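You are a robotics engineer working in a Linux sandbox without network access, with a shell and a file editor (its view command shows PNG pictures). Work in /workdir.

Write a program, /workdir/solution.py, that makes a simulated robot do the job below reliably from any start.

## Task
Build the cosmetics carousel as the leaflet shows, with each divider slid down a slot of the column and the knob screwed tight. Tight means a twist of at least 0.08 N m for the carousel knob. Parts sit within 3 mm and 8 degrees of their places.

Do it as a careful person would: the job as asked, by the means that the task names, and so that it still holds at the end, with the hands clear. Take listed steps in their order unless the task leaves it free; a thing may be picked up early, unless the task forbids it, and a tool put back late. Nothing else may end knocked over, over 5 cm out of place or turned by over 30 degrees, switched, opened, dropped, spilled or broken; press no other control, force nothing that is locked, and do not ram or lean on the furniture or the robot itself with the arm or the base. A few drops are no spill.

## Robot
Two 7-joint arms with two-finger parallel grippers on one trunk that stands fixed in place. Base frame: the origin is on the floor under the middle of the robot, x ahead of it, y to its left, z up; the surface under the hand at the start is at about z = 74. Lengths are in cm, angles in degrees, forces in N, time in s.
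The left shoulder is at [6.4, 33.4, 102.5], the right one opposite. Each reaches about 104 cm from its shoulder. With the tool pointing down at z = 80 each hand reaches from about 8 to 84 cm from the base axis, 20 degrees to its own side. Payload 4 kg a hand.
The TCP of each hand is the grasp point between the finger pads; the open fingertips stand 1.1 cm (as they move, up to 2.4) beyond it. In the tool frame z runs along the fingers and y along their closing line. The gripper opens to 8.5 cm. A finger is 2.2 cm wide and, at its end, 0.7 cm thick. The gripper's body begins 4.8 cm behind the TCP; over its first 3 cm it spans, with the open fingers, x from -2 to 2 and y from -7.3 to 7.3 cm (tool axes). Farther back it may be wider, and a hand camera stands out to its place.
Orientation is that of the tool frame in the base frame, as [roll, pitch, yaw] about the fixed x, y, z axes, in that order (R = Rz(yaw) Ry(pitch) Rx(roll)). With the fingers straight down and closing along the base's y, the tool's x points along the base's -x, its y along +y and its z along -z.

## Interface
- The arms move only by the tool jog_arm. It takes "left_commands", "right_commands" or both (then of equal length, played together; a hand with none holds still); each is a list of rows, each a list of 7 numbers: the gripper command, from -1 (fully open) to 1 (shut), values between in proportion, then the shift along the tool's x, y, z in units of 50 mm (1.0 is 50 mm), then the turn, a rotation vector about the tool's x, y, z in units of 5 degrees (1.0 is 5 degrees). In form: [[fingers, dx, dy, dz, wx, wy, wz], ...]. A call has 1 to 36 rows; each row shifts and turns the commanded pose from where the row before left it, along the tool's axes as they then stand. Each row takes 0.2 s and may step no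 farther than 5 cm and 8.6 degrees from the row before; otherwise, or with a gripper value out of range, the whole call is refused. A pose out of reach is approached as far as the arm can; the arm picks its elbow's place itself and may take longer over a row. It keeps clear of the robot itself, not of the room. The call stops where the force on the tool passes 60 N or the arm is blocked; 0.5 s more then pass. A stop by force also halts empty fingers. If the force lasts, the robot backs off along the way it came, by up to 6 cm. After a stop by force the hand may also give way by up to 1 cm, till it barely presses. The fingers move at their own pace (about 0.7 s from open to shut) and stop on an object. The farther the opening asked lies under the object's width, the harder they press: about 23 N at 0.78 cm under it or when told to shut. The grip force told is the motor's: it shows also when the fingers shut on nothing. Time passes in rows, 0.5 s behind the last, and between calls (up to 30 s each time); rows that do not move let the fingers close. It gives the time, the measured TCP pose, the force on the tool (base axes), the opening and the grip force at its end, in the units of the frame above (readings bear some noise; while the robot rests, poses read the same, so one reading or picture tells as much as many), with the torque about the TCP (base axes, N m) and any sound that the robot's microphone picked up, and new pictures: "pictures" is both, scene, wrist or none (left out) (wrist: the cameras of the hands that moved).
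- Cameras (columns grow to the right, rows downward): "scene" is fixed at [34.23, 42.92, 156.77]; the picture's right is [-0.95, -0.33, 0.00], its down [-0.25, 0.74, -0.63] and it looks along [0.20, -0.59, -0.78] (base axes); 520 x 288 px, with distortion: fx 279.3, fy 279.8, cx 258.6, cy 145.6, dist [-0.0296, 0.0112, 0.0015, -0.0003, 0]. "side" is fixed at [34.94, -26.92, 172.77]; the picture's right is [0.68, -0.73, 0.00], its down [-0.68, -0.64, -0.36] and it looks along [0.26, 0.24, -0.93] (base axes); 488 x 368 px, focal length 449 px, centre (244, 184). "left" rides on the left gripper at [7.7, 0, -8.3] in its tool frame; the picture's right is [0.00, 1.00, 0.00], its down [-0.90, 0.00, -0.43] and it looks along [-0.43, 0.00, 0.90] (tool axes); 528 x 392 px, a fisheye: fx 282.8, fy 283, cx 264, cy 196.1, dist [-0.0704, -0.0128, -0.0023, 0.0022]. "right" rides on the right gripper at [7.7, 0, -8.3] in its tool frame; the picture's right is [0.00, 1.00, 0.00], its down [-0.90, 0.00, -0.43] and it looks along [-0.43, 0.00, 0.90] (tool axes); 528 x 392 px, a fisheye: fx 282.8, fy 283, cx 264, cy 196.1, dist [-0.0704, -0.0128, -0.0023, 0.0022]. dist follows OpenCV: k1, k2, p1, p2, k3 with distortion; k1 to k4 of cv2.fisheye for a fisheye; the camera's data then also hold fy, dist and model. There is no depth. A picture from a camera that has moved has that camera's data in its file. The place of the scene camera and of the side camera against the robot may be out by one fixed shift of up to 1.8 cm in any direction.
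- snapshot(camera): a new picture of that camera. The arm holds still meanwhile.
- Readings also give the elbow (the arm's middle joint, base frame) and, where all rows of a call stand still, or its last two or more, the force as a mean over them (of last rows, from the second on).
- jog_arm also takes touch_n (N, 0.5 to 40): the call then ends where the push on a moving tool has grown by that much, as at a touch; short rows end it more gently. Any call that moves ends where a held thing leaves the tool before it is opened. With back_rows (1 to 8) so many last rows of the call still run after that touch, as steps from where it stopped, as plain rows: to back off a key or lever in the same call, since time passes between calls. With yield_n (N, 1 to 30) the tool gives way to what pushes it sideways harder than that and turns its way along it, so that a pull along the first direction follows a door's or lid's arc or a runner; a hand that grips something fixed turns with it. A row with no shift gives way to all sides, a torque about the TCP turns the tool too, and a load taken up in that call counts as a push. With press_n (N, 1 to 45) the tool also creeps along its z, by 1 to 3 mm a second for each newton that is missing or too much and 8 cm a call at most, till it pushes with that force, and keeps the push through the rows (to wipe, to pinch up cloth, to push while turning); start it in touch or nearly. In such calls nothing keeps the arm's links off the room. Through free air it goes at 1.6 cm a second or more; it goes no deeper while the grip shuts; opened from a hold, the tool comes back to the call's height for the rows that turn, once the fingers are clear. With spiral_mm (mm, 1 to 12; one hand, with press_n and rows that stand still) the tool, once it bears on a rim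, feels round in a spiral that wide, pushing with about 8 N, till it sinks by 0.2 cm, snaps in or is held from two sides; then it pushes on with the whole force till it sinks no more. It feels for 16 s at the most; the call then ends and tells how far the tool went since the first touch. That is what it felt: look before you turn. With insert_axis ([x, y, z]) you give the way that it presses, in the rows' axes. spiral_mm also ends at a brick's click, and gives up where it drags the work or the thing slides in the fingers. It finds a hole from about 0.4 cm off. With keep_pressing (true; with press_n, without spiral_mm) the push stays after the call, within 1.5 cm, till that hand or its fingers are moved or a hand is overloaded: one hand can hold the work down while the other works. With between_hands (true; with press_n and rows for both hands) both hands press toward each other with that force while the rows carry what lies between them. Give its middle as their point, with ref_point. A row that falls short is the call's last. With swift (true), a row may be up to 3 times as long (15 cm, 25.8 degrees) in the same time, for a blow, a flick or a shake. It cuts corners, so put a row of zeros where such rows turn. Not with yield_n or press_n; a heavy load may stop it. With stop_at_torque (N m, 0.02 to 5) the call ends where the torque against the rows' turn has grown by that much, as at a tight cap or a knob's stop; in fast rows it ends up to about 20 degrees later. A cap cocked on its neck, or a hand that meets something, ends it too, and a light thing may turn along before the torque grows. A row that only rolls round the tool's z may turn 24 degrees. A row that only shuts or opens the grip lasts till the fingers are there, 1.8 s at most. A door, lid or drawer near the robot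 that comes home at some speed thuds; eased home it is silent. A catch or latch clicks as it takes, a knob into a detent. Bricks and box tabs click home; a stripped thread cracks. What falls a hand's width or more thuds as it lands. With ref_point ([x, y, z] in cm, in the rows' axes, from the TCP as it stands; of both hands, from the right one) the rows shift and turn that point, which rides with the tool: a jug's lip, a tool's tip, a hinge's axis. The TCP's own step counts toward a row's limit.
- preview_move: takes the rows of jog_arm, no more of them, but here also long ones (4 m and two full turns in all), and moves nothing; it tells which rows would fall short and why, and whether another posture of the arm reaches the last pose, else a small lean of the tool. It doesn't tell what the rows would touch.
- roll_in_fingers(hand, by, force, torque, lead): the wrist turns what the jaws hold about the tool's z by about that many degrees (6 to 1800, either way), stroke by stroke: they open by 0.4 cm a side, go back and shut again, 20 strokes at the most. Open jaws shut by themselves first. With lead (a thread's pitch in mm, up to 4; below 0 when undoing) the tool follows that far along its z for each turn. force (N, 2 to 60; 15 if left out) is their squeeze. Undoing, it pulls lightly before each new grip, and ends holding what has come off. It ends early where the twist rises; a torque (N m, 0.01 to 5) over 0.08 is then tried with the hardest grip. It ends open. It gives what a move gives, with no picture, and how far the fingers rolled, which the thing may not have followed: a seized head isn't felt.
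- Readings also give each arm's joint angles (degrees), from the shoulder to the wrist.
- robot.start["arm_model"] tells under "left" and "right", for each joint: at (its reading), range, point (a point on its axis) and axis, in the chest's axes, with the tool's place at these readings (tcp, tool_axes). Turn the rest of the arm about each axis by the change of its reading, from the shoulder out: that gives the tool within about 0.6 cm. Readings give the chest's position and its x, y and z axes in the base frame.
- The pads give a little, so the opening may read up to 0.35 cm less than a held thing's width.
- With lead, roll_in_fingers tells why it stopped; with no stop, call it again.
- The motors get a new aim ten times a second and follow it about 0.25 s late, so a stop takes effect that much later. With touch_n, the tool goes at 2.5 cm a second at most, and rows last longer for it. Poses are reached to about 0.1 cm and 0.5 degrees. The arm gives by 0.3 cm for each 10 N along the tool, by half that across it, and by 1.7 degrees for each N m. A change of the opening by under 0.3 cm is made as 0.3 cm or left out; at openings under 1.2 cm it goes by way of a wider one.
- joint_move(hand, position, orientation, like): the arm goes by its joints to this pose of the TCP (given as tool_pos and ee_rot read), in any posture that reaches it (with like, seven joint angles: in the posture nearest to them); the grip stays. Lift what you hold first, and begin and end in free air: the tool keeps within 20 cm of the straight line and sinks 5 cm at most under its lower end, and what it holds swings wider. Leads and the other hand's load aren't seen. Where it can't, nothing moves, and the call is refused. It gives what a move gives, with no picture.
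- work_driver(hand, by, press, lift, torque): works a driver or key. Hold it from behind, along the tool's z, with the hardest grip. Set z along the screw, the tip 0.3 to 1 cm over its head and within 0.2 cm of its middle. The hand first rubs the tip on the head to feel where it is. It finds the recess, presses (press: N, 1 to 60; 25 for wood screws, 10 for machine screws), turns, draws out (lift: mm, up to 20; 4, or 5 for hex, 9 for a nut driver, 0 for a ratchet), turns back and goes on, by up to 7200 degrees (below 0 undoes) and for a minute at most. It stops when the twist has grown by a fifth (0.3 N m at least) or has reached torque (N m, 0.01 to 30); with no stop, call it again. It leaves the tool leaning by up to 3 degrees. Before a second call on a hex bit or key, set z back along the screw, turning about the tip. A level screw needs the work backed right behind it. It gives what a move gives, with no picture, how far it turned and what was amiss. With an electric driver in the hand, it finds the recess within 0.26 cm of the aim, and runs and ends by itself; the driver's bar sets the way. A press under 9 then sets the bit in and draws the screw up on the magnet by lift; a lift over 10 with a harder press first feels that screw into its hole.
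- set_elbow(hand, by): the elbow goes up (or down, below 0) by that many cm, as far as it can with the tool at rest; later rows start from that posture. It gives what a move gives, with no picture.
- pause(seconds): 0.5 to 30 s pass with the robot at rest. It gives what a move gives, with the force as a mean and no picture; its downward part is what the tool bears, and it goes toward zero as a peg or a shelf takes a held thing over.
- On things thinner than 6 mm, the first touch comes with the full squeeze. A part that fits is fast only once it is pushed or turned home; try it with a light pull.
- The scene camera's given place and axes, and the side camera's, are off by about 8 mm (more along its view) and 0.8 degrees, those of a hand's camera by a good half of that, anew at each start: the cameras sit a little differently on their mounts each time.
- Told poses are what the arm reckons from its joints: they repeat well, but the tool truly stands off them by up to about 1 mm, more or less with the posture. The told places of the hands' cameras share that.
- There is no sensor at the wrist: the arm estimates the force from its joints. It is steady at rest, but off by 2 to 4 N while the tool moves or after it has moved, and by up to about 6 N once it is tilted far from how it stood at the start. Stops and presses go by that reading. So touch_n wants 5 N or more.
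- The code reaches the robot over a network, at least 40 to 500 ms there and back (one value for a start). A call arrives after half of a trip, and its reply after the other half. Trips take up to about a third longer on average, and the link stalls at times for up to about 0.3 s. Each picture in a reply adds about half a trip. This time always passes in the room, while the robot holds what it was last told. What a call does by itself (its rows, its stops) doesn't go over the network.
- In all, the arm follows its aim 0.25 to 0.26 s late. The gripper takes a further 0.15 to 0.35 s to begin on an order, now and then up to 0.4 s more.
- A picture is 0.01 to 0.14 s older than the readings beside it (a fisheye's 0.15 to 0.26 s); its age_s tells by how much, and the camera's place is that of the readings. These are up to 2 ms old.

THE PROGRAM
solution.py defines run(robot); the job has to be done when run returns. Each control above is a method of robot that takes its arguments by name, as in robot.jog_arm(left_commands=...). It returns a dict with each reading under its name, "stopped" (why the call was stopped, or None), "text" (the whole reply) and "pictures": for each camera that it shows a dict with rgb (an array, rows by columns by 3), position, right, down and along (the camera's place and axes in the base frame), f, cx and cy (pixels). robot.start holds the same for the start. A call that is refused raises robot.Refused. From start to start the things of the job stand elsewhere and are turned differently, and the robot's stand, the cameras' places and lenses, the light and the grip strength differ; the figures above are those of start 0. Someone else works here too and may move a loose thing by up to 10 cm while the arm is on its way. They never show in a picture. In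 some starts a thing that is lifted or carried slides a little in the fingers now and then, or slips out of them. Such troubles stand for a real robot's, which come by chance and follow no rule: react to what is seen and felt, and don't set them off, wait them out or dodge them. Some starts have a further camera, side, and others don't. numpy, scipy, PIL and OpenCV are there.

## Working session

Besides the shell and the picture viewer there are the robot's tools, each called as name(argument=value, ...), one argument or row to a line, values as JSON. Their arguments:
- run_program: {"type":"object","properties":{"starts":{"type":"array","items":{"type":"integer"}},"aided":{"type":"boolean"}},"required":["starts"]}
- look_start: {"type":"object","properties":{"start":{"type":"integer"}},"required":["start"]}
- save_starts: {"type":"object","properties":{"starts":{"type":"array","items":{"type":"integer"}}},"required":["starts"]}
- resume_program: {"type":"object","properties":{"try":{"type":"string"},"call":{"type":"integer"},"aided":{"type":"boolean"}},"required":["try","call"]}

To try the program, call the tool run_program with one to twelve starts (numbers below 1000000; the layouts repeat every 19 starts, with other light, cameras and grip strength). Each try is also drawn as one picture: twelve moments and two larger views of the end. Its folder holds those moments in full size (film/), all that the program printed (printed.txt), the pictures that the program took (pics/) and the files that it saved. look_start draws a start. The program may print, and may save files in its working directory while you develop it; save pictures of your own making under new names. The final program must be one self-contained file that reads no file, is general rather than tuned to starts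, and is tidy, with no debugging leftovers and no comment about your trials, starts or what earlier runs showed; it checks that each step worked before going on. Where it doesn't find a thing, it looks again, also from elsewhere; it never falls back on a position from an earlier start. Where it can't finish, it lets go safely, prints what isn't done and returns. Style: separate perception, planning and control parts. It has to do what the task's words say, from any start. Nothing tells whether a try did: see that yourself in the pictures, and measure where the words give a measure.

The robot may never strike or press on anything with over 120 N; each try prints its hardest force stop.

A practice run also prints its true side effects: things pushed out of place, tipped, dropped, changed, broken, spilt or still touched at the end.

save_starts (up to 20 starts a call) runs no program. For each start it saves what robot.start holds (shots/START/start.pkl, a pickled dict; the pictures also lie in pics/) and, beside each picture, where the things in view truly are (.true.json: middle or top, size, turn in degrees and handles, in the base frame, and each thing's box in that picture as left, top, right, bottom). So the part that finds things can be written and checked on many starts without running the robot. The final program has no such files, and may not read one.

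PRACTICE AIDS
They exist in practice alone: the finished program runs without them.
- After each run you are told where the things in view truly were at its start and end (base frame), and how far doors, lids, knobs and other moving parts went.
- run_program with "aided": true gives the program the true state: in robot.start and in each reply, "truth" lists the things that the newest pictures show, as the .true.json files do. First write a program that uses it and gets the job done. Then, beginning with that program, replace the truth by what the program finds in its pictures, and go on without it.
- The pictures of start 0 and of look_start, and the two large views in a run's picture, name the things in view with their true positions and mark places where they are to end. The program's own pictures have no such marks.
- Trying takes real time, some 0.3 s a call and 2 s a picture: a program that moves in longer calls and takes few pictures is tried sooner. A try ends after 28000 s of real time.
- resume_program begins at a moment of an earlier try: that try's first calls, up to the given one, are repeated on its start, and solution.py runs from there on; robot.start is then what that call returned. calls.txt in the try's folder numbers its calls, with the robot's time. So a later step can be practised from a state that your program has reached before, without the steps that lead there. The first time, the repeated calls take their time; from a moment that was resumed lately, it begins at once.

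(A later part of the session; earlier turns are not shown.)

```bash
cd /workdir; cat src/26_scene.py; cat dev/drops2.py; cat dev/l.sh
```

```text
# ==================================================================================================
# Perception: the scene, and the part in the hand
# ==================================================================================================

SEAT_DOUBT = (0.05, 0.05, 0.01, 0.1, 0.1, 1.5)
ROD_DOUBT = np.array([0.2, 0.2, 0.015, 0.1, 0.1, 0.1])


def agrees(a, b, gap, rise, tilt):
    """Whether two poses of a thing agree in level place, height and the line of their axes."""
    upright = abs(a[:3, 2] @ b[:3, 2]) > np.cos(np.radians(tilt))
    return level_gap(a, b) < gap and abs(a[2, 3] - b[2, 3]) < rise and upright


class Cloth:
    """The room that cloth takes beside the board: from where the views agree on a cloth's colour
    at the table, upward as far as they don't show anything else."""

    def __init__(self, views, board):
        self.low, self.cell = np.array([20.0, -90.0, board.position[2] + 1.0]), 1.5
        volume = Volume(views, self.low, self.low + (94, 180, 46), self.cell)
        (blue, shown), (pink, _) = volume.tally("blue"), volume.tally("pink")
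        taken = np.maximum(blue, pink) >= 0.55 * shown - 0.1
        along = (volume.points[:, :, 0] - board.position) @ board.pose[:3, 1]
        base = taken[:, :, 0] & (shown[:, :, 0] > 1.5) & (np.abs(along) > BOARD.half[1])
        taken[:, :, 0] = ndimage.binary_opening(base)
        taken = np.logical_and.accumulate(taken, axis=2)
        self.field = np.full(taken.shape, 99.0)
        if taken.any():
            self.field = (ndimage.distance_transform_edt(~taken) - 0.6) * self.cell

    def distance(self, points):
        cells = np.moveaxis((points - self.low) / self.cell, -1, 0)
        return ndimage.map_coordinates(self.field, cells, order=1, mode="nearest")


class Scene:
    """What is known of the things on the table. A part that is held or lost isn't among them."""

    def __init__(self):
        self.things, self.scenery, self.built = {}, [], []
        self.table, self.survey_views = TABLE_GUESS, []

    def others(self, *names):
        return [thing for thing in self.things.values() if thing.name not in names]

    def distance(self, points, ignore=(), most=4.0):
        """How far points are from the nearest surface, up to a limit."""
        gaps = np.minimum(points[:, 2] - self.table, most)
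        for cloth in self.scenery[1:]:
            gaps = np.minimum(gaps, cloth.distance(points))
        low, high = points.min(0) - most, points.max(0) + most
        for thing in self.others(*ignore):
            nearest = np.clip(thing.position, low, high)
            if np.linalg.norm(thing.position - nearest) < thing.shape.radius:
                local = (points - thing.position) @ thing.pose[:3, :3]
                near = np.flatnonzero(np.all(np.abs(local) < thing.shape.half + most, axis=1))
                gaps[near] = np.minimum(gaps[near], thing.shape.distance(local[near]))
        return gaps

    def bare(self, points):
        """From 0 to 1 for points at table height: did the survey show bare table there?"""
        return np.max([lookup(view.clear() * view.likeness("table"), view.project(points))
                       for view in self.survey_views], axis=0)

    # ------------------------------------------------------------------------------- loose things

    def find_setting(self, views):
        """Finds the board, the leaflet and the cloth. Returns whether the board was seen."""
        volume = Volume(views, (28, -66, self.table + 0.4), (112, 66, self.table + 2), 0.75)
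        for name, shape in (("board", BOARD), ("leaflet", LEAFLET)):
            others = self.others(name)
            guesses = volume.guesses(shape, RESTS[shape], [self.table], others)
            thing, _ = pursue(name, shape, guesses, views, others)
            if thing:
                self.things[name] = thing
        if "board" not in self.things:
            return False
        board = self.things["board"]
        board.pose = upright_at([*board.position[:2], self.table + BOARD.half[2]], board.pose)
        self.scenery = [self.things.get("leaflet", board), Cloth(views, board)]
        self.survey_views = views
        return True

    def find_parts(self, names, views):
        """Searches all round the board for parts, the large ones first."""
        volume = self.volume(views, self.things["board"].position - (3, 0, 0), (36, 56), 0.75)
        for name in sorted(names, key=lambda name: -PARTS[name][0].radius + 9 * (name == "column")):
            thing = self.search(name, volume)
            if thing and name in DIVIDERS and not self.built and abs(thing.axis[2]) > 0.98:
                place = upright_at(thing.position - (DIVIDER.half[2] - 0.9) * UP, thing.pose)
                self.things[f"holder of {name}"] = Thing(f"holder of {name}", HOLDER, place)

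    def volume(self, views, middle, half, cell):
        low, high = middle[:2] - half, middle[:2] + half
        top = max(self.floors(middle, max(half))) + 9.5
        return Volume(views, (*low, self.table + 0.3), (*high, top), cell, self.scenery)

    def floors(self, middle, reach):
        """The heights at which a part may rest near a point: the table's, and the carousel's."""
        tops = [self.table + height for name, height in FLOORS.items() if name in self.built]
        return [self.table + 0.6] + (tops[-2:] if self.by_carousel(middle, reach + 8) else [])

    def search(self, name, volume, hints=()):
        """Looks for a part in a volume, first in its usual rests, and notes it if it is there."""
        shape, others = PARTS[name][0], self.others(name)
        middle = volume.points.mean((0, 1, 2))
        floors, best = self.floors(middle, middle[1] - volume.low[1]), (None, 0.0)
        propped = floors + [self.table + 2.4]
        for rests, levels in ((RESTS[shape], floors), (RESTS[shape] + TUMBLES[shape], propped)):
            guesses = [place for place in volume.guesses(shape, rests, levels, others)
                       if self.upholds(Thing(name, shape, place))]
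            found = pursue(name, shape, [*hints, *guesses], volume.views, others)
            best, hints = found if found[1] > 1.1 * best[1] else best, ()
            if best[1] > SURE:
                break
        return self.note(*best)

    def upholds(self, thing):
        """Whether there is something for a thing to rest on."""
        return self.distance(thing.skin(), [thing.name]).min() < 1.6

    def note(self, thing, score):
        """Takes a find into the scene if it is to be believed, and returns it."""
        if score <= LIKELY or not self.upholds(thing):
            return None
        if angle_between(thing.axis, UP) < 2.5:
            thing.pose[:3, :3] = turn_onto(thing.axis, UP) @ thing.pose[:3, :3]
        self.things[thing.name] = thing
        return thing

    def refind(self, name, views):
        """Finds a part anew in close views, where it was or near by, or else forgets it."""
        old = self.things.pop(name)
        thing, score = identify(name, old.shape, [old.pose], views, self.others())
        if score > SURE and old.shape is not KNOB:
            return self.note(thing, score)
        return self.search(name, self.volume(views, old.position, (15, 15), 0.5), [old.pose])

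    # ------------------------------------------------------------------------------- the carousel

    def by_carousel(self, point, reach):
        return "foot" in self.built and level_gap(self.things["foot"].pose, pose(point)) < reach

    def on_rod(self, thing):
        """Whether a part stands upright round the rod."""
        return "foot" in self.built and agrees(thing.pose, self.things["foot"].pose, 0.5, 10, 15)

    def slots(self):
        """The poses of a divider in each of the column's slots."""
        middle = at_height(self.things["column"].pose, self.table + PARTS[DIVIDERS[0]][1])
        return middle @ QUARTERS @ pose([-SLOT_RADIUS, 0, 0])

    def is_filled(self, slot):
        return any(level_gap(slot, self.things[name].pose) < 2
                   for name in self.built if name in DIVIDERS)

    def seats(self, name):
        """The poses that a part may take in the carousel."""
        shape, height = PARTS[name]
        if "foot" not in self.things:
            return SPINS[:0]
        if shape is DIVIDER:
            return np.array([slot for slot in self.slots() if not self.is_filled(slot)])
        middle = at_height(pose(self.things["foot"].position), self.table + height)
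        return middle @ (SPINS if shape.round else QUARTERS)

    def seat_of(self, name):
        """The seat in which a part is known to lie, or None."""
        if name not in self.things:
            return None
        place = self.things[name].pose
        seats = [seat for seat in self.seats(name) if agrees(place, seat, 0.4, 0.45, 6)]
        return max(seats, key=lambda seat: seat[:3, 0] @ place[:3, 0], default=None)

    def shows(self, name, seat, height, views):
        """Whether the views show a part at its seat, and not stuck up to a height over it."""
        supports = []
        for rise in [0, *np.arange(0.6, height + 0.15, 0.6)]:
            thing = Thing(name, PARTS[name][0], raised(seat, rise))
            thing, support = fit(thing, views, SEAT_DOUBT, self.others(name), 6)
            supports.append(support if level_gap(thing.pose, seat) < 0.45 else 0.0)
        return supports[0] > max(LIKELY, max(supports) - 0.03)

    def move_carousel(self, motion):
        for name in self.built:
            self.things[name] = self.things[name].moved(motion @ self.things[name].pose)

    def find_rod(self, views):
        """Corrects the carousel's place by the tip of its rod. Returns whether that was seen."""
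        place = raised(self.things["foot"].pose, FOOT.half[2] - ROD_TIP.half[2])
        tip, others = Thing("rod", ROD_TIP, place), self.others("foot")
        rough, _ = scan(tip, views, ROD_DOUBT, others)
        found, support = fit(rough, views, ROD_DOUBT, others, prior=place)
        if support > 2 * LIKELY:
            self.move_carousel(pose((found.position - tip.position) * [1, 1, 0]))
        return support > 2 * LIKELY

    def find_body(self, views):
        """Looks round about for the carousel's topmost large part. Returns whether it was seen."""
        guide = self.things[[name for name in self.built if name in GUIDES][-1]]
        reach, others = np.array([15, 15, guide.shape.half[2]]), self.others(*self.built)
        volume = Volume(views, guide.position - reach, guide.position + reach, 0.5, self.scenery)
        guesses = volume.guesses(guide.shape, RESTS[guide.shape][:1], [volume.low[2]], others)
        thing, score = pursue(guide.name, guide.shape, [guide.pose, *guesses], views, others)
        if score > LIKELY:
            self.move_carousel(pose((thing.position - guide.position) * [1, 1, 0]))
        return score > LIKELY

    def find_turn(self, views):
        """Corrects how far the column, with the dividers in it, has turned about the rod."""
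        middle = pose(self.things["foot"].position)
        names = [name for name in self.built if not self.things[name].shape.round]
        for angles, blur in ((spread(44, 2), 2), (spread(3, 0.5), 0)) if names else ():
            motions, score = middle @ spins(angles) @ inverse(middle), -1e-3 * np.abs(angles)
            for view, name in itertools.product(views, names):
                points, tangents = self.things[name].visible_edges(view, self.others(name))
                score += view.backing(motions @ self.things[name].pose, points, tangents, blur)
            self.move_carousel(motions[score.argmax()])

    def find_filled(self, views):
        """Corrects which slots are filled, as the column looks the same after a quarter turn."""
        names, others = [name for name in self.built if name in DIVIDERS], self.others(*DIVIDERS)
        if names:
            scores = [fit(Thing("divider", DIVIDER, slot), views, SEAT_DOUBT, others)[1]
                      + 0.1 * self.is_filled(slot) for slot in self.slots()]
            for name, slot in zip(names, self.slots()[np.argsort(scores)[::-1]]):
                self.things[name].pose = slot

    def find_carousel(self, views):
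        """Finds the carousel anew. Returns whether it was seen."""
        if not self.find_rod(views):
            if not self.find_body(views):
                return False
            self.find_rod(views)
        self.find_turn(views)
        return True


def explained(thing, view, others):
    """How many separate spots of edge, beside its own colour, a thing explains in a view, less
    those that it lacks. Spots count the more, the rarer their direction is."""
    points, tangents = thing.visible_edges(view, others)
    if len(points) < 8:
        return 0.0
    marks = Marks(view, thing.pose, points, tangents, 2.5)
    spots = 1 / (np.linalg.norm(marks.pixels - marks.pixels[:, None], axis=2) < 2.5).sum(1)
    weights = spots / np.sqrt((marks.normals @ marks.normals.T) ** 8 @ spots)
    sides = marks.pixels + np.array([[[3]], [[-3]]]) * marks.normals
    coloured = 0.4 + 0.6 * lookup(view.likeness(thing.shape.colour), sides).max(0)
    evidence = marks.misses(thing.pose, 2.0)[1] * coloured - CHANCE
    return spots.sum() * np.average(evidence, weights=weights)


def find_in_hand(held, view, others):
    """Fits a held thing, given in the tool's frame. The jaws fix it along their closing line, but
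    it may have slid between them, most likely downward, or swung about the pads."""
    others = [other.moved(inverse(view.tool) @ other.pose) for other in others]
    down = unit(-view.tool[2, :3] * [1, 0, 1])
    across, pivot, view = np.cross(Y, down), apply(inverse(held.pose), PADS), view.in_tool_frame()

    def oddness(places):
        slide = places[..., :3, :3] @ pivot + places[..., :3, 3] - PADS
        angle = np.degrees(np.arccos(np.clip(places[..., :3, 2] @ held.axis, -1, 1)))
        fall = slide @ down
        return (np.log1p(np.square(fall / np.where(fall > 0, 0.5, 0.2)))
                + 1.7 * np.log1p(np.square(slide @ across / 0.15))
                + 1.7 * np.log1p(np.square(angle / 2.5)))

    slides, rough = grid(np.arange(-1.2, 3.4, 0.15), spread(0.9, 0.15)) @ [down, across], []
    for angle in (*spread(6, 1.5), *range(-45, -8, 3), *range(9, 46, 3)):
        swung = pose(PADS, turn(angle * Y)) @ pose(-PADS) @ held.pose
        places = shifted(np.tile(swung, (len(slides), 1, 1)), slides)
        points, tangents = held.moved(shifted(swung, 0.5 * down)).visible_edges(view, others, 400)
        evidence = view.backing(places, points, tangents, 2) / (len(points) + 30)
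        score = 60 * evidence - oddness(places)
        rough.append((score.max(), places[score.argmax()]))
    starts = [shifted(held.pose, fall * down) for fall in (0, 0.3, 0.6, 0.9, 1.2)]
    starts += [place for _, place in sorted(rough, key=lambda entry: -entry[0])[:5]]
    doubt = np.diag([0, 0.03, 0, 0.4, 0.75, 0.4])
    swing = np.radians(np.cross(0.75 * Y, held.position - PADS))
    doubt[:3, [0, 2, 4]] = np.c_[0.04 * across, 0.2 * down, swing]
    fits = [fit(held.moved(place), [view], doubt, others)[0] for place in starts]
    return max(fits, key=lambda thing: explained(thing, view, others) - oddness(thing.pose))


_go=Arm.go; _D={'n':collections.Counter(),'go':0,'rng':None,'at':1,'rolls':0}
def _dgo(a,*w,step=4.5):
    if _D['rng'] is None: _D['rng']=np.random.default_rng(int(a.camera.first_shot[0]['rgb'].sum()))
    _D['go']=_D['go']+1 if a.held else 0
    if _D['go']==1: _D['at']=1 if _D['rng'].random()<.5 else 2
    if a.held and _D['go']==_D['at'] and a.plan.goal.final and _D['n'][a.held.name]<DROPS.get(a.held.name.split()[0],0):
        _D['n'][a.held.name]+=1; rows=a.rows_through(w,step); k=int(_D['rng'].integers(1 if _D['at']==1 else 0,min(7,len(rows)-1)))
        a.opening=min(a.width+1.2,OPEN)
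        for r in rows[k:]: r[0]=1-2*a.opening/OPEN
        _P('INJECT DROP',a.held.name,_D['at'],k); a.link.jog({a.side:rows[:k+4]}); raise Trouble('dropped on purpose')
    return _go(a,*w,step=step)
Arm.go=_dgo
_roll=Arm.roll
def _droll(a,angle,torque):
    _D['rolls']+=1
    if 1<_D['rolls']<=5 and KNOBTEST: _P('INJECT no roll'); return False
    return _roll(a,angle,torque)
Arm.roll=_droll
_np=Builder.next_part
def _next(s):
    n=_np(s)
    if n==globals().get('STOP_AT'): raise _Stop
    return n
Builder.next_part=_next
_bld=Builder.build
def _build(s):
    while True:
        try: return _bld(s)
        except Trouble as t:
            n=_S['name']; _P('GAVE UP',n,t)
            if any(a.held for a in s.arms) or n in('foot','column','knob'): raise
            s.scene.things[n]=Thing(n,PARTS[n][0],pose([0,200,0])); s.scene.built.append(n)
Builder.build=_build
# l.sh run from to : condensed log between call numbers
awk -v a=$2 -v b=$3 '{n=substr($2,2)+0; if(n>=a && n<=b) print}' runs/$1/out.txt | grep -vE "look #|${4:-. jog_ . [0-9]+  \[.*[^d]..........$}|lower left|rod True|aim seat|HUNT" | sed -E 's/^ *[0-9.]+ //; s/ +/ /g; s/\[ /[/g; s/ \]/]/g; s/, /,/g; s/stopped in row.*the force on the tool changed.*/TOUCH/; s/\{.touch_n.: 7.0\}/T/; s/\. jog_ //; s/ j \[[^]]*\]//; s/.insert_axis[^}]*\}//' | awk '{k=$1 $2; if($2=="id"){ if(k!=pk && last) print last; if(k!=pk||$3>bs){last=$0;bs=$3} } else {if(last)print last; last=""; print}; pk=k}' | cut -c1-170
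```

```bash
cd /workdir; sh dev/l.sh 015_start41 612 700 ' . jog_ . ([0-9]+)  \[' | head -90
```

```text
c612 r 7 T [42.12,22.54,77.3] F [0.5,-0.1,0.8] w 5.04 
c616 hand d[-0.01 -0. -0.07] rot[0. -0.3 0.] world [33.05 -4.52 90.96] t1 TRUE [33.1,-4.5,90.9] y-61.0 t0
c618 hand d[-0.03 -0.01 0.06] rot[0.1 0.2 0.] world [37.55 -1.59 90.76] t0 TRUE [37.6,-1.6,90.8] y-61.0 t1
c618 turn column [38.99 -0.04 81.4] tilt0.0 az0 yaw91.0 TRUE [39.1,0.0,81.4] y-89.0 t0
c620 hand d[0.01 0. -0.] rot[0. 0.5 0.] world [38.98 0.02 90.91] t0 TRUE [39.0,0.0,90.9] y-61.0 t0
c621 r 15 T [39.05,-0.02,90.9] F [2.2,-0.4,0.1] w 2.75 TOUCH
c622 r 5 T [39.05,-0.02,90.89] F [3.2,0.1,0.2] w 2.75 TOUCH
c623 hand d[0.02 0.01 -0.03] rot[0. 0.6 -0.] world [39.03 -0.04 89.07] t1 TRUE [39.1,0.0,89.0] y-60.0 t0
c624 . roll r 0 {'by': 900,'force': 15,'torque': 0.15,'lead': 1.25} [39.08,-0.04,90.62] F [0.6,0.3,0.3] w 4.12 TEXT fingers rolled: 900.0 strokes: 6
c624 INJECT no roll
c624 INJECT no roll
c624 INJECT no roll
c624 INJECT no roll
c627 TROUBLE the right arm has no free way to a pose
c631 . join r 0 {'position': [50.0,-23.448378799999997,107.0],'orientation': [180.0,0.0,0.0],'like': [0,25,0,80,0,75,0]} [49.98,-23.42,107.02] F [1.8,0.2,0.2] w 5.04 TEXT
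c637 rod False stack [38.99 -0.04 81.] TRUE [39.1,0.0,81.0] y84.0 t0
c637 id 0.41 small dish [39.03 0.01 86.71] tilt0.4 az102 yaw-0.0 TRUE [39.0,0.0,86.6] y85.0 t0
c637 rod False stack [39.03 0.01 81.] TRUE [39.1,0.0,81.0] y84.0 t0
c637 turn column [39.03 0.01 81.4] tilt0.0 az0 yaw91.0 TRUE [39.1,0.0,81.4] y-89.0 t0
c637 id 0.54 knob [39.05 -0.04 88.77] tilt0.9 az-123 yaw0.1 TRUE [39.1,0.0,88.7] y122.0 t0
c637 plan knob right [39.05 -0.04 90.65] [42.3 -0. 0.] final=True
c641 id 0.55 knob [39.05 -0.05 88.71] tilt1.2 az-162 yaw0.1 TRUE [39.1,0.0,88.7] y122.0 t0
c641 plan knob right [39.05 -0.05 90.59] [52.7 -0. 0.] final=True
c643 r 7 T [39.03,-0.06,90.68] F [0.2,1.0,-0.4] w 5.04 
c645 . roll r 0 {'by': -900,'force': 15,'torque': 0.44999999999999996,'lead': -1.25} [39.13,-0.04,91.58] F [1.6,0.5,0.8] w 2.79 it has come off its thread and is still he
c646 TROUBLE the right arm has no free way to a pose
c650 . join r 0 {'position': [50.0,-23.448378799999997,107.0],'orientation': [180.0,0.0,0.0],'like': [0,25,0,80,0,75,0]} [50.01,-23.41,106.96] F [-0.5,-0.6,-1.4] w 2.79 T
c652 hand d[-0.02 -0.01 0.] rot[-0.2 -0.6 0.] world [33. -4.41 90.89] t0 TRUE [33.1,-4.4,90.8] y114.0 t0
c654 hand d[-0.04 -0. 0.1] rot[-0.1 0.5 -0.] world [37.58 -1.59 90.71] t1 TRUE [37.6,-1.6,90.7] y114.0 t1
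c654 turn column [38.99 -0.04 81.4] tilt0.0 az0 yaw91.0 TRUE [39.1,-0.1,81.4] y-89.0 t0
c656 hand d[0.03 0. -0.01] rot[-0.1 1.2 0.] world [38.97 -0.1 90.89] t1 TRUE [39.0,-0.1,90.9] y114.0 t0
c657 r 14 T [39.07,-0.06,91.11] F [1.3,-0.1,0.0] w 2.79 TOUCH
c658 r 5 T [39.07,-0.06,91.11] F [1.4,-0.6,-0.1] w 2.79 TOUCH
c659 hand d[0.03 0. -0.04] rot[-0.1 1.2 0.] world [39.04 -0.05 89.09] t1 TRUE [39.1,0.0,89.0] y114.0 t0
c660 . roll r 0 {'by': 900,'force': 15,'torque': 0.15,'lead': 1.25} [39.09,-0.08,90.73] F [1.1,0.2,1.2] w 4.16 TEXT fingers rolled: 900.0 strokes: 6
c661 . roll r 0 {'by': 900,'force': 15,'torque': 0.15,'lead': 1.25} [39.09,-0.06,90.46] F [1.7,-0.1,-0.5] w 4.16 TEXT fingers rolled: 750.0 strokes: 5
c662 . roll r 0 {'by': 900,'force': 15,'torque': 0.15,'lead': 1.25} [39.08,-0.06,90.2] F [1.2,0.8,0.1] w 4.12 the twist at the wrist rose to the torque asked for TEXT fin
c667 shows True [38.99 -0.04 88.25] TRUE [39.1,0.0,88.3] y114.0 t0
c669 END real 4250
```

```bash
cd /workdir; grep -E ' c6(2[4-9]|3[01]|4[3-9]|50) ' runs/015_start41/out.txt | cut -c1-330; echo; sh dev/l.sh 015_start42 470 570 ' . jog_ . ([0-9]+)  \[' | head -90
```

```text
1283.7 c624   . roll r 0 {'by': 900, 'force': 15, 'torque': 0.15, 'lead': 1.25} [39.08, -0.04, 90.62] F [0.6, 0.3, 0.3] w 4.12 j [  71   34   42   95  -26   61 -156]  TEXT fingers rolled: 900.0 strokes: 6
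1283.7 c624 INJECT no roll
1283.7 c624 INJECT no roll
1283.7 c624 INJECT no roll
1283.7 c624 INJECT no roll
1285.0 c625   . jog_ r 1  [39.08, -0.05, 90.62] F [0.6, 0.4, 0.3] w 5.04 j [  71   34   42   95  -26   61 -156]  
1287.2 c626   . jog_ r 6  [39.04, -0.12, 95.69] F [1.6, -0.2, 0.4] w 5.04 j [  72   30   43   91  -23   68 -159]  
1287.2 c627  look #197 [39.04 -0.12 95.69] [-135.3    0.3   -1. ]
1287.2 c627 TROUBLE the right arm has no free way to a pose
1289.5 c628   . jog_ l 3  [43.84, 49.99, 101.05] F [0.8, 0.2, -1.2] w 8.53 j [-16  16  11  94  -3  70  28]  
1291.1 c629   . jog_ r 3  [39.03, -0.12, 95.66] F [1.5, -0.1, 0.4] w 5.04 j [  72   30   43   91  -23   68 -159]  
1293.0 c630   . jog_ r 5  [39.0, -0.06, 102.0] F [1.1, -0.3, 0.9] w 5.04 j [  73   27   45   83  -20   78 -162]  
1301.6 c631   . join r 0 {'position': [50.0, -23.448378799999997, 107.0], 'orientation': [180.0, 0.0, 0.0], 'like': [0, 25, 0, 80, 0, 75, 0]} [49.98, -23.42, 107.02] F [1.8, 0.2, 0.2] w 5.04 j [ 12  19   0  78   0  82 -12]  TEXT 
1301.6 c631 HUNT knob
1324.3 c643   . jog_ r 7 {'touch_n': 7.0} [39.03, -0.06, 90.68] F [0.2, 1.0, -0.4] w 5.04 j [ 34  31 -16  94  10  57  -1]  
1324.3 c643  lower left 0.09
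1326.6 c644   . jog_ r 1  [39.04, -0.06, 90.7] F [0.3, 0.4, -0.1] w 2.79 j [ 34  30 -16  94  10  57  -1]  
1399.8 c645   . roll r 0 {'by': -900, 'force': 15, 'torque': 0.44999999999999996, 'lead': -1.25} [39.13, -0.04, 91.58] F [1.6, 0.5, 0.8] w 2.79 j [ 10  43 -61  92  40  69 153] it has come off its thread and is still held TEXT fingers rolled: -900.0 strokes: 6 stopped: it has come off its thread and is still held
1401.9 c646   . jog_ r 6  [39.11, -0.01, 95.12] F [0.7, 0.7, 0.3] w 2.79 j [ 10  41 -62  89  38  74 155]  
1401.9 c646 TROUBLE the right arm has no free way to a pose
1403.5 c647   . jog_ l 3  [43.84, 49.99, 101.05] F [1.2, 0.6, -0.5] w 8.53 j [-16  16  11  94  -3  70  28]  
1405.1 c648   . jog_ r 3  [39.11, -0.01, 95.12] F [0.7, 0.6, 0.2] w 2.79 j [ 10  41 -62  89  38  74 155]  
1407.1 c649   . jog_ r 5  [39.04, -0.1, 102.0] F [1.5, -0.4, -0.5] w 2.79 j [  9  37 -65  81  34  83 159]  
1416.8 c650   . join r 0 {'position': [50.0, -23.448378799999997, 107.0], 'orientation': [180.0, 0.0, 0.0], 'like': [0, 25, 0, 80, 0, 75, 0]} [50.01, -23.41, 106.96] F [-0.5, -0.6, -1.4] w 2.79 j [ 10  20  -3  78   1  82 -13]  TEXT 

c473 shows True [37.62 7.42 86.5] TRUE [37.7,7.4,86.5] y127.0 t0
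c473 ===== knob real 2044
c473 plan knob right [48.68 -3.62 78.24] [31.1 -0. 0.] final=True
c477 id 0.40 knob [48.72 -3.83 76.43] tilt3.0 az9 yaw-0.5 TRUE [48.8,-3.8,76.4] y164.0 t0
c477 plan knob right [48.76 -3.84 78.32] [23.8 -0. 0.8] final=True
c478 TROUBLE the right arm fell short of a pose
c482 . join r 0 {'position': [50.0,-23.483325599999997,107.0],'orientation': [180.0,0.0,0.0],'like': [0,25,0,80,0,75,0]} [49.98,-23.48,107.03] F [1.0,1.4,1.4] w 4.88 TEXT
c482 plan knob right [48.76 -3.84 78.32] [23.8 -0. 0.8] final=True
c486 id 0.38 knob [48.81 -3.76 76.51] tilt1.6 az-35 yaw0.1 TRUE [48.8,-3.8,76.4] y164.0 t0
c486 plan knob right [48.8 -3.75 78.4] [39.8 -0. 0.] final=True
c488 r 7 T [48.79,-3.8,78.44] F [1.2,1.1,2.1] w 4.88 
c492 hand d[-0.03 0. 0.07] rot[-0.1 -0. -0.] world [31.65 2.79 90.76] t0 TRUE [31.7,2.8,90.7] y170.0 t0
c494 hand d[-0.03 -0.01 0.05] rot[0. 0.1 0.] world [36.04 5.91 90.6] t0 TRUE [36.1,5.9,90.6] y170.0 t0
c494 turn column [37.61 7.43 81.4] tilt0.0 az0 yaw179.5 TRUE [37.7,7.5,81.4] y-180.0 t0
c496 hand d[0. -0. 0.] rot[0. 0.3 -0.] world [37.61 7.45 90.98] t0 TRUE [37.7,7.4,91.0] y170.0 t0
c497 r 15 T [37.63,7.43,91.11] F [0.4,0.5,3.2] w 2.73 TOUCH
c498 r 5 T [37.63,7.43,91.11] F [0.5,0.6,3.2] w 2.73 TOUCH
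c499 hand d[0.02 -0. -0.02] rot[-0.1 0.5 0.] world [37.61 7.43 89.08] t0 TRUE [37.6,7.4,89.0] y170.0 t0
c500 . roll r 0 {'by': 900,'force': 15,'torque': 0.15,'lead': 1.25} [37.67,7.41,90.83] F [-0.8,-0.3,1.6] w 4.12 TEXT fingers rolled: 900.0 strokes: 6
c500 INJECT no roll
c500 INJECT no roll
c500 INJECT no roll
c500 INJECT no roll
c503 TROUBLE the right arm has no free way to a pose
c507 . join r 0 {'position': [50.0,-23.483325599999997,107.0],'orientation': [180.0,0.0,0.0],'like': [0,25,0,80,0,75,0]} [49.96,-23.5,107.01] F [0.1,1.6,0.4] w 5.0 TEXT 
c515 rod False stack [37.61 7.43 81.] TRUE [37.6,7.4,81.0] y72.0 t0
c515 id 0.36 small dish [37.69 7.44 86.69] tilt0.3 az-34 yaw0.0 TRUE [37.7,7.4,86.6] y-139.0 t0
c515 rod False stack [37.69 7.44 81.] TRUE [37.6,7.4,81.0] y72.0 t0
c515 turn column [37.69 7.44 81.4] tilt0.0 az0 yaw179.0 TRUE [37.7,7.5,81.4] y180.0 t0
c515 id 0.59 knob [37.62 7.43 88.75] tilt0.8 az131 yaw45.1 TRUE [37.6,7.4,88.7] y-12.0 t0
c515 plan knob left [37.62 7.43 90.64] [-33.6 -0. 0.] final=True
c519 id 0.53 knob [37.61 7.45 88.71] tilt0.5 az-169 yaw0.1 TRUE [37.6,7.4,88.7] y-12.0 t0
c519 plan knob left [37.61 7.45 90.59] [-34.1 -0. 0.] final=True
c521 l 8 T [37.62,7.46,90.55] F [0.3,-0.9,-0.9] w 5.05 
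c523 . roll l 0 {'by': -900,'force': 15,'torque': 0.44999999999999996,'lead': -1.25} [37.61,7.46,90.83] F [0.5,-0.8,-5.0] w 4.12 TEXT fingers rolled: -760.0 strokes: 5
c524 . roll l 0 {'by': -900,'force': 15,'torque': 0.44999999999999996,'lead': -1.25} [37.6,7.45,90.93] F [-1.3,-0.6,-3.6] w 4.12 the twist at the wrist rose to the torque
c525 . roll l 0 {'by': -900,'force': 15,'torque': 0.44999999999999996,'lead': -1.25} [37.53,7.43,90.95] F [-0.1,-1.1,-2.9] w 4.12 the twist at the wrist rose to the torqu
c526 . roll l 0 {'by': -900,'force': 15,'torque': 0.44999999999999996,'lead': -1.25} [37.52,7.45,91.0] F [0.8,0.5,-2.4] w 4.12 the twist at the wrist rose to the torque a
c527 . roll l 0 {'by': -900,'force': 15,'torque': 0.44999999999999996,'lead': -1.25} [37.55,7.36,91.03] F [-1.8,-1.7,-2.8] w 4.12 the twist at the wrist rose to the torqu
c527 TROUBLE the knob doesn't come off its thread
c530 plan knob left [37.61 7.45 90.59] [-34.1 -0. 0.] final=True
c534 id 0.55 knob [37.55 7.4 88.98] tilt0.7 az176 yaw0.1 TRUE [37.6,7.4,89.0] y-54.0 t0
c534 plan knob left [37.55 7.4 90.87] [-34.4 -0. 0.] final=True
c536 l 7 T [37.55,7.38,90.85] F [1.0,-1.0,-1.4] w 5.0 
c538 . roll l 0 {'by': -900,'force': 15,'torque': 0.44999999999999996,'lead': -1.25} [37.65,7.45,91.44] F [0.2,0.3,-4.2] w 2.75 it has come off its thread and is still he
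c539 TROUBLE the left arm has no free way to a pose
c542 REFUSED joint_move it found no way there; nothing moved
c542 TROUBLE the left arm has no free way to a pose
c546 . join l 0 {'position': [50.0,23.4376156,107.0],'orientation': [180.0,0.0,0.0],'like': [0,25,0,80,0,75,0]} [50.01,23.44,106.98] F [-0.4,-0.8,-2.7] w 2.75 TEXT 
c548 hand d[-0.04 0. -0.05] rot[-0.1 0.1 0.] world [34.6 15.09 90.87] t0 TRUE [34.7,15.1,90.8] y-82.0 t0
c550 hand d[-0.05 -0. 0.06] rot[0. -0.1 0.] world [36.14 8.93 90.72] t0 TRUE [36.2,8.9,90.7] y-82.0 t0
c550 turn column [37.65 7.41 81.4] tilt0.0 az0 yaw146.5 TRUE [37.6,7.4,81.4] y-33.0 t0
c552 hand d[-0. -0. 0.01] rot[0.1 0.3 -0.] world [37.68 7.42 90.87] t0 TRUE [37.7,7.4,90.9] y-82.0 t0
c553 l 14 T [37.72,7.36,90.93] F [-1.6,-0.4,-2.1] w 2.75 TOUCH
c554 l 5 T [37.72,7.36,90.93] F [-1.2,-0.5,-1.3] w 2.75 TOUCH
c555 hand d[0.03 -0.01 -0.05] rot[0.1 0.2 -0.] world [37.67 7.42 89.09] t0 TRUE [37.7,7.4,89.1] y-82.0 t0
c556 . roll l 0 {'by': 900,'force': 15,'torque': 0.15,'lead': 1.25} [37.64,7.43,90.71] F [1.2,-1.3,-3.2] w 4.12 TEXT fingers rolled: 900.0 strokes: 6
c557 . roll l 0 {'by': 900,'force': 15,'torque': 0.15,'lead': 1.25} [37.69,7.35,90.53] F [-1.4,0.1,-3.1] w 4.12 TEXT fingers rolled: 760.0 strokes: 5
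c558 . roll l 0 {'by': 900,'force': 15,'torque': 0.15,'lead': 1.25} [37.69,7.41,90.43] F [0.7,-1.1,-2.6] w 4.12 the twist at the wrist rose to the torque asked for TEXT f
c563 shows True [37.65 7.41 88.25] TRUE [37.7,7.4,88.3] y-82.0 t0
c565 END real 4234
```

```bash
cd /workdir; cat dev/rec.py; cat dev/pc.py; cat dev/mk.sh; ls runs/015_start41 | head -20
```

```text
# ---- development recorder
import pickle as _pk, time as _tm, traceback as _tb, os as _os
np.set_printoptions(precision=2,suppress=True,linewidth=250)
_O=open(_os.environ.get('OUT','out.txt'),'w'); _S={'t':0,'n':0,'p':0,'truth':[],'t0':_tm.time()}
def _P(*a): print('%6.1f c%d'%(_S['t'],_S['n']),*a,file=_O,flush=True)
def _fp(T): return '%s %s'%(T[:3,3].round(2),facing_angles(T[:3,:3]).round(1))
def _ft(t): return 'None' if t is None else '%s %s tilt%.1f az%.0f yaw%.1f'%(t.name,t.position.round(2),angle_between(t.axis,UP),bearing_of(t.axis),bearing_of(t.pose[:3,0]))
def _tr(name,near=None):
    k=name.split()[0]; c=[t for t in _S['truth'] if k in t['name'] and 'centre' in t]
    if near is not None: c=sorted(c,key=lambda t:np.linalg.norm(np.array(t['centre'])-near))[:1]
    return ' '.join('TRUE %s y%s t%s'%(t['centre'],t['yaw'],t['tilt']) for t in c)
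class _Rob:
    def __init__(s,robot):
        s.r=robot; s.start=robot.start; s.Refused=robot.Refused; s.f=open(_os.environ.get('LOG','log.pkl'),'wb'); _pk.dump(('start',{},dict(robot.start)),s.f)
    def __getattr__(s,name):
        def f(**k):
            try: r=getattr(s.r,name)(**k)
            except s.Refused as e: _P('REFUSED',name,e); _pk.dump((name,k,str(e)),s.f); raise
            _S['n']+=1; _S['t']=r.get('t',_S['t'])
            if name=='snapshot': _S['p']+=1; _S['truth']=r.get('truth',[])
            _pk.dump((name,k,dict(r)),s.f); s.f.flush()
            if name not in('snapshot','preview_move','set_elbow'):
                h=k.get('hand') or ('left' if 'left_commands' in k else 'right'); o={a:b for a,b in k.items() if 'commands' not in a and a!='hand'}
                _P('  .',name[:4],h[0],len(k.get(h+'_commands',[])),o or '',r[h+'_tool_pos'],'F',r[h+'_force'],'w',r[h+'_grip_width'],'j',np.round(r[h+'_joint angles']).astype(int),(r['stopped'] or '')[:90], ('TEXT '+' '.join(l for l in r['text'].split('\n') if not l.startswith(('left_','right_','t:','chest')))[:400]) if 'spiral_mm' in k or name!='jog_arm' else '')
            return r
        return f
def _wrap(obj,name,fmt,pre=None):
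    g=obj is None; f=globals()[name] if g else getattr(obj,name)
    def w(*a,**k):
        if pre: _P(pre(*a,**k))
        r=f(*a,**k)
        if fmt and fmt(r,*a,**k): _P(fmt(r,*a,**k))
        return r
    if g: globals()[name]=w
    else: setattr(obj,name,w)
_wrap(None,'identify',lambda r,name,*a:' id %.2f %s %s'%(r[1],_ft(r[0]),_tr(name,r[0].position if r[0] else None)) if _S['p']>6 else ' s %s %.2f'%(name,r[1]))
_wrap(None,'find_in_hand',lambda r,h,v,o:' hand d%s rot%s world %s t%.0f %s'%((r.position-h.position).round(2),turn_vector(r.pose[:3,:3]@h.pose[:3,:3].T).round(1),apply(v.tool,r.position).round(2),angle_between(v.tool[:3,:3]@r.axis,UP),_tr(h.name,apply(v.tool,r.position))))
_wrap(Scene,'shows',lambda r,s,n,p,h,v:' shows %s %s %s'%(r,p[:3,3].round(2),_tr(n,p[:3,3])))
_wrap(Scene,'find_rod',lambda r,s,v:' rod %s stack %s %s'%(r,s.things['foot'].position.round(2),_tr('foot')))
_wrap(Scene,'find_turn',lambda r,s,v:' turn %s %s'%(_ft(s.things['column']),_tr('column')) if 'column' in s.built else '')
_wrap(Planner,'next_move',lambda r,s,n,*a:'plan %s %s'%(n,r and '%s %s final=%s'%(r.arm.side,_fp(r.tool),r.goal.final)))
_wrap(Builder,'aim',lambda r,s,a:'aim seat %s'%r[0][:3,3].round(2))
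_wrap(Builder,'regain',None,lambda s,t:'TROUBLE %s'%t)
_wrap(Builder,'hunt',None,lambda s,n:'HUNT %s'%n)
_wrap(Arm,'lower',lambda r,a,*g,**k:' lower left %.2f'%r)
_wrap(Arm,'look',lambda r,a:' look #%d %s'%(_S['p'],_fp(r.tool)))
class _Stop(Exception): pass
STOP_AFTER=globals().get('STOP_AFTER')
_adv=Builder.advance
def _advance(s,name):
    if STOP_AFTER in s.scene.built: raise _Stop
    if name!=_S.get('name'): _S['name']=name; _P('=====',name,'real',round(_tm.time()-_S['t0']))
    _adv(s,name)
Builder.advance=_advance
_wrap(Planner,'drag',lambda r,s,t:'DRAG %s'%(r and (r[0].side,_fp(r[1]),r[2]),))
_run=run
def run(robot):
    try: _run(_Rob(robot))
    except _Stop: pass
    except Exception: _P('CRASH',_tb.format_exc()); print('CRASH')
    _P('END real',round(_tm.time()-_S['t0']))
_C=open(_os.environ.get('CASES','cases.pkl'),'wb')
def _th(t): return None if t is None else (t.name,t.pose.copy())
def _case(kind,views,**k): _pk.dump(dict(kind=kind,call=_S['n'],views=[(getattr(v,'n',None),_th(v.held)) for v in views],**k),_C); _C.flush()
def _state(s): return dict(things=[_th(t) for t in s.things.values()],built=list(s.built))
_lk=Arm.look
def _look(a): v=_lk(a); v.n=_S['p']; return v
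Arm.look=_look
def _rec(obj,name,before):
    g=obj is None; f=globals()[name] if g else getattr(obj,name)
    def w(*a): before(*a); return f(*a)
    if g: globals()[name]=w
    else: setattr(obj,name,w)
_rec(None,'find_in_hand',lambda h,v,o=(),*x:_case('hand',[v],held=_th(h),others=[_th(t) for t in o]))
_rec(Scene,'shows',lambda s,n,p,h,v:_case('shows',v,name=n,place=p.copy(),height=h,**_state(s)))
_rec(Scene,'refind',lambda s,n,v:_case('refind',v,name=n,**_state(s)))
_rec(Scene,'find_carousel',lambda s,v:_case('carousel',v,**_state(s)))
_rec(Scene,'search',lambda s,n,vol,*h:_case('search',vol.views,name=n,low=vol.low,high=vol.points[-1,-1,-1],cell=vol.cell,**_state(s)))
# planner on recorded states
from cs import *
from p1 import FA,fa
def state(run,call,redo=True):
    c=[c for c in cases([run],['search']) if c['call']==call][-1]; S=c['scene']; V=run_views(run); st=calls(run)[0][2]
    S.survey_views=[V[i] for i in range(1,7)]; cams={v.side:v.cam for v in V.values()}
    S.scenery=[S.things['leaflet'],Cloth(S.survey_views,S.things['board'])]
    th=S.search(c['name'],Volume(c['views'],c['low'],c['high']+.01,c['cell'],S.scenery))
    arms=[FA(h,st,cams[h]) for h in('left','right')]
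    return S,Planner(S,arms),th,c['views']
if __name__=='__main__':
  ims=[]
  for run,call in eval(sys.argv[1]):
    S,PL,th,vs=state('014_start%d'%run,call); print(run,call,th.position.round(1),'zrow',th.pose[2,:3].round(2)); n=collections.Counter()
    ims.append(pic(best_views(th,vs,[],1)[0],[th],400,txt=str(call)))
    for pinch,place,tools in PL.grasps(th):
        for t in tools:
            e=min(PL.effort(a,t,6) for a in PL.arms); cr=PL.crowding(th.name,t,pinch); n[pinch.width,e<20,cr<99]+=1
    t0=time.time(); p=PL.next_move(th.name); print('  ',dict(n),p and (p.arm.side,fa(p.tool),p.pinch.anchor,p.goal.final),round(time.time()-t0,1), '' if p else (lambda d: d and (d[0].side,fa(d[1]),d[2].round(1)))(PL.drag(th)))
  mont(ims,4,'v/a.png')
# usage: mk.sh [python settings]  -> solution.py with recorder
cd /workdir; (cat src/*.py; echo; echo "$1"; cat dev/rec.py; [ -n "$2" ] && cat $2) > solution.py; python3 -c "import ast;ast.parse(open('solution.py').read())" && python3 -m pyflakes solution.py 2>/dev/null | head
calls.txt
cases.pkl
film
film.png
log.pkl
out.txt
pics
printed.txt
solution.py
```

```bash
cd /workdir; python3 - <<'E'
import pickle
def load(run):
    f=open(f'runs/{run}/log.pkl','rb'); L=[]
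    while True:
        try: L.append(pickle.load(f))
        except EOFError: return L
L=load('015_start42')
n=0
for name,k,r in L[1:]:
    if isinstance(r,str): continue
    n+=1
    if name=='roll_in_fingers':
        h=k['hand']
        print(n,k,r['t'],r[h+'_tool_pos'],r[h+'_ee_rot'],r[h+'_joint angles'],r[h+'_torque'],' | '.join(l for l in r['text'].split('\n') if not l.startswith(('left_','right_','t:','chest'))))
E
cat runs/015_start42/printed.txt | tail -20; grep -h 'roll' runs/0{08,10,11,13}*/out.txt | grep torque\ asked | cut -c1-260 | sed -E 's/\{.*\}//' | head -30
```

```text
500 {'hand': 'right', 'by': 900, 'force': 15, 'torque': 0.15, 'lead': 1.25} 1020.4 [37.67, 7.41, 90.83] [179.4, 0.5, -135.5] [72.2, 37.0, 34.7, 86.2, -23.2, 63.5, -168.1] [-0.05, -0.13, 0.06] fingers rolled: 900.0 | strokes: 6
523 {'hand': 'left', 'by': -900, 'force': 15, 'torque': 0.44999999999999996, 'lead': -1.25} 1125.0 [37.61, 7.46, 90.83] [-179.4, -0.4, -174.7] [87.4, 44.3, 81.8, 108.0, -47.4, 72.1, -175.3] [0.01, 0.0, -0.18] fingers rolled: -760.0 | strokes: 5
524 {'hand': 'left', 'by': -900, 'force': 15, 'torque': 0.44999999999999996, 'lead': -1.25} 1166.6 [37.6, 7.45, 90.93] [179.7, 0.4, 47.9] [72.2, 27.0, 47.5, 107.6, -24.5, 55.8, -61.7] [0.03, -0.34, -0.05] fingers rolled: -199.0 | strokes: 4 | stopped: the twist at the wrist rose to the torque asked for
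525 {'hand': 'left', 'by': -900, 'force': 15, 'torque': 0.44999999999999996, 'lead': -1.25} 1180.8 [37.53, 7.43, 90.95] [179.9, 0.6, 90.2] [78.5, 30.3, 57.8, 107.9, -30.6, 58.5, -97.7] [0.03, -0.23, -0.14] fingers rolled: -29.0 | strokes: 2 | stopped: the twist at the wrist rose to the torque asked for
526 {'hand': 'left', 'by': -900, 'force': 15, 'torque': 0.44999999999999996, 'lead': -1.25} 1195.9 [37.52, 7.45, 91.0] [179.6, 0.6, 70.8] [74.2, 27.6, 50.4, 107.9, -26.1, 56.1, -83.0] [-0.23, 0.07, -0.09] fingers rolled: -33.0 | strokes: 2 | stopped: the twist at the wrist rose to the torque asked for
527 {'hand': 'left', 'by': -900, 'force': 15, 'torque': 0.44999999999999996, 'lead': -1.25} 1210.8 [37.55, 7.36, 91.03] [179.5, 0.3, 50.7] [69.5, 25.6, 42.7, 107.6, -21.5, 54.5, -67.6] [0.16, -0.33, -0.15] fingers rolled: -33.0 | strokes: 2 | stopped: the twist at the wrist rose to the torque asked for
538 {'hand': 'left', 'by': -900, 'force': 15, 'torque': 0.44999999999999996, 'lead': -1.25} 1248.3 [37.65, 7.45, 91.44] [-179.7, 0.3, -166.3] [89.3, 55.1, 95.4, 107.6, -55.4, 84.0, -175.5] [-0.24, -0.01, -0.1] fingers rolled: -221.0 | strokes: 3 | stopped: it has come off its thread and is still held
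556 {'hand': 'left', 'by': 900, 'force': 15, 'torque': 0.15, 'lead': 1.25} 1345.5 [37.64, 7.43, 90.71] [179.2, 0.6, 135.2] [-0.9, 36.6, -61.7, 105.4, 38.1, 60.9, 148.9] [0.15, 0.07, -0.06] fingers rolled: 900.0 | strokes: 6
557 {'hand': 'left', 'by': 900, 'force': 15, 'torque': 0.15, 'lead': 1.25} 1405.8 [37.69, 7.35, 90.53] [180.0, 0.4, 94.7] [-6.9, 51.1, -81.9, 104.8, 53.1, 74.1, 175.5] [-0.08, -0.31, -0.01] fingers rolled: 760.0 | strokes: 5
558 {'hand': 'left', 'by': 900, 'force': 15, 'torque': 0.15, 'lead': 1.25} 1459.0 [37.69, 7.41, 90.43] [-179.6, 0.0, -172.5] [1.9, 33.8, -54.6, 105.2, 32.2, 57.7, 102.6] [0.03, 0.05, -0.14] fingers rolled: 492.0 | strokes: 5 | stopped: the twist at the wrist rose to the torque asked for
The carousel is built and its knob is tight.
 579.7 c240   . roll r 0  [44.11, -0.12, 90.66] F [1.5, 0.1, 0.9] w 4.16 j [  58   35   28   88  -19   62 -106] the twist at the wrist rose to the torque asked for TEXT t: 579.7 left_tool_pos: [31.96, 48.03
 788.0 c344   . roll r 0  [37.65, 11.98, 89.85] F [0.9, 1.5, -0.7] w 4.14 j [  64   40   18   78  -14   64 -118] the twist at the wrist rose to the torque asked for TEXT fingers rolled: 502.0 strokes: 5 sto
 791.3 c341   . roll l 0  [38.98, 0.03, 90.36] F [1.1, -0.6, -0.7] w 4.13 j [ 17  37 -45  94  30  60 103] the twist at the wrist rose to the torque asked for TEXT fingers rolled: 502.0 strokes: 5 stopped: t
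 763.4 c333   . roll l 0  [39.92, -1.39, 90.58] F [0.4, 1.2, 0.9] w 4.16 j [ 20  38 -42  92  29  61  99] the twist at the wrist rose to the torque asked for TEXT fingers rolled: 502.0 strokes: 5 stopped: th
```

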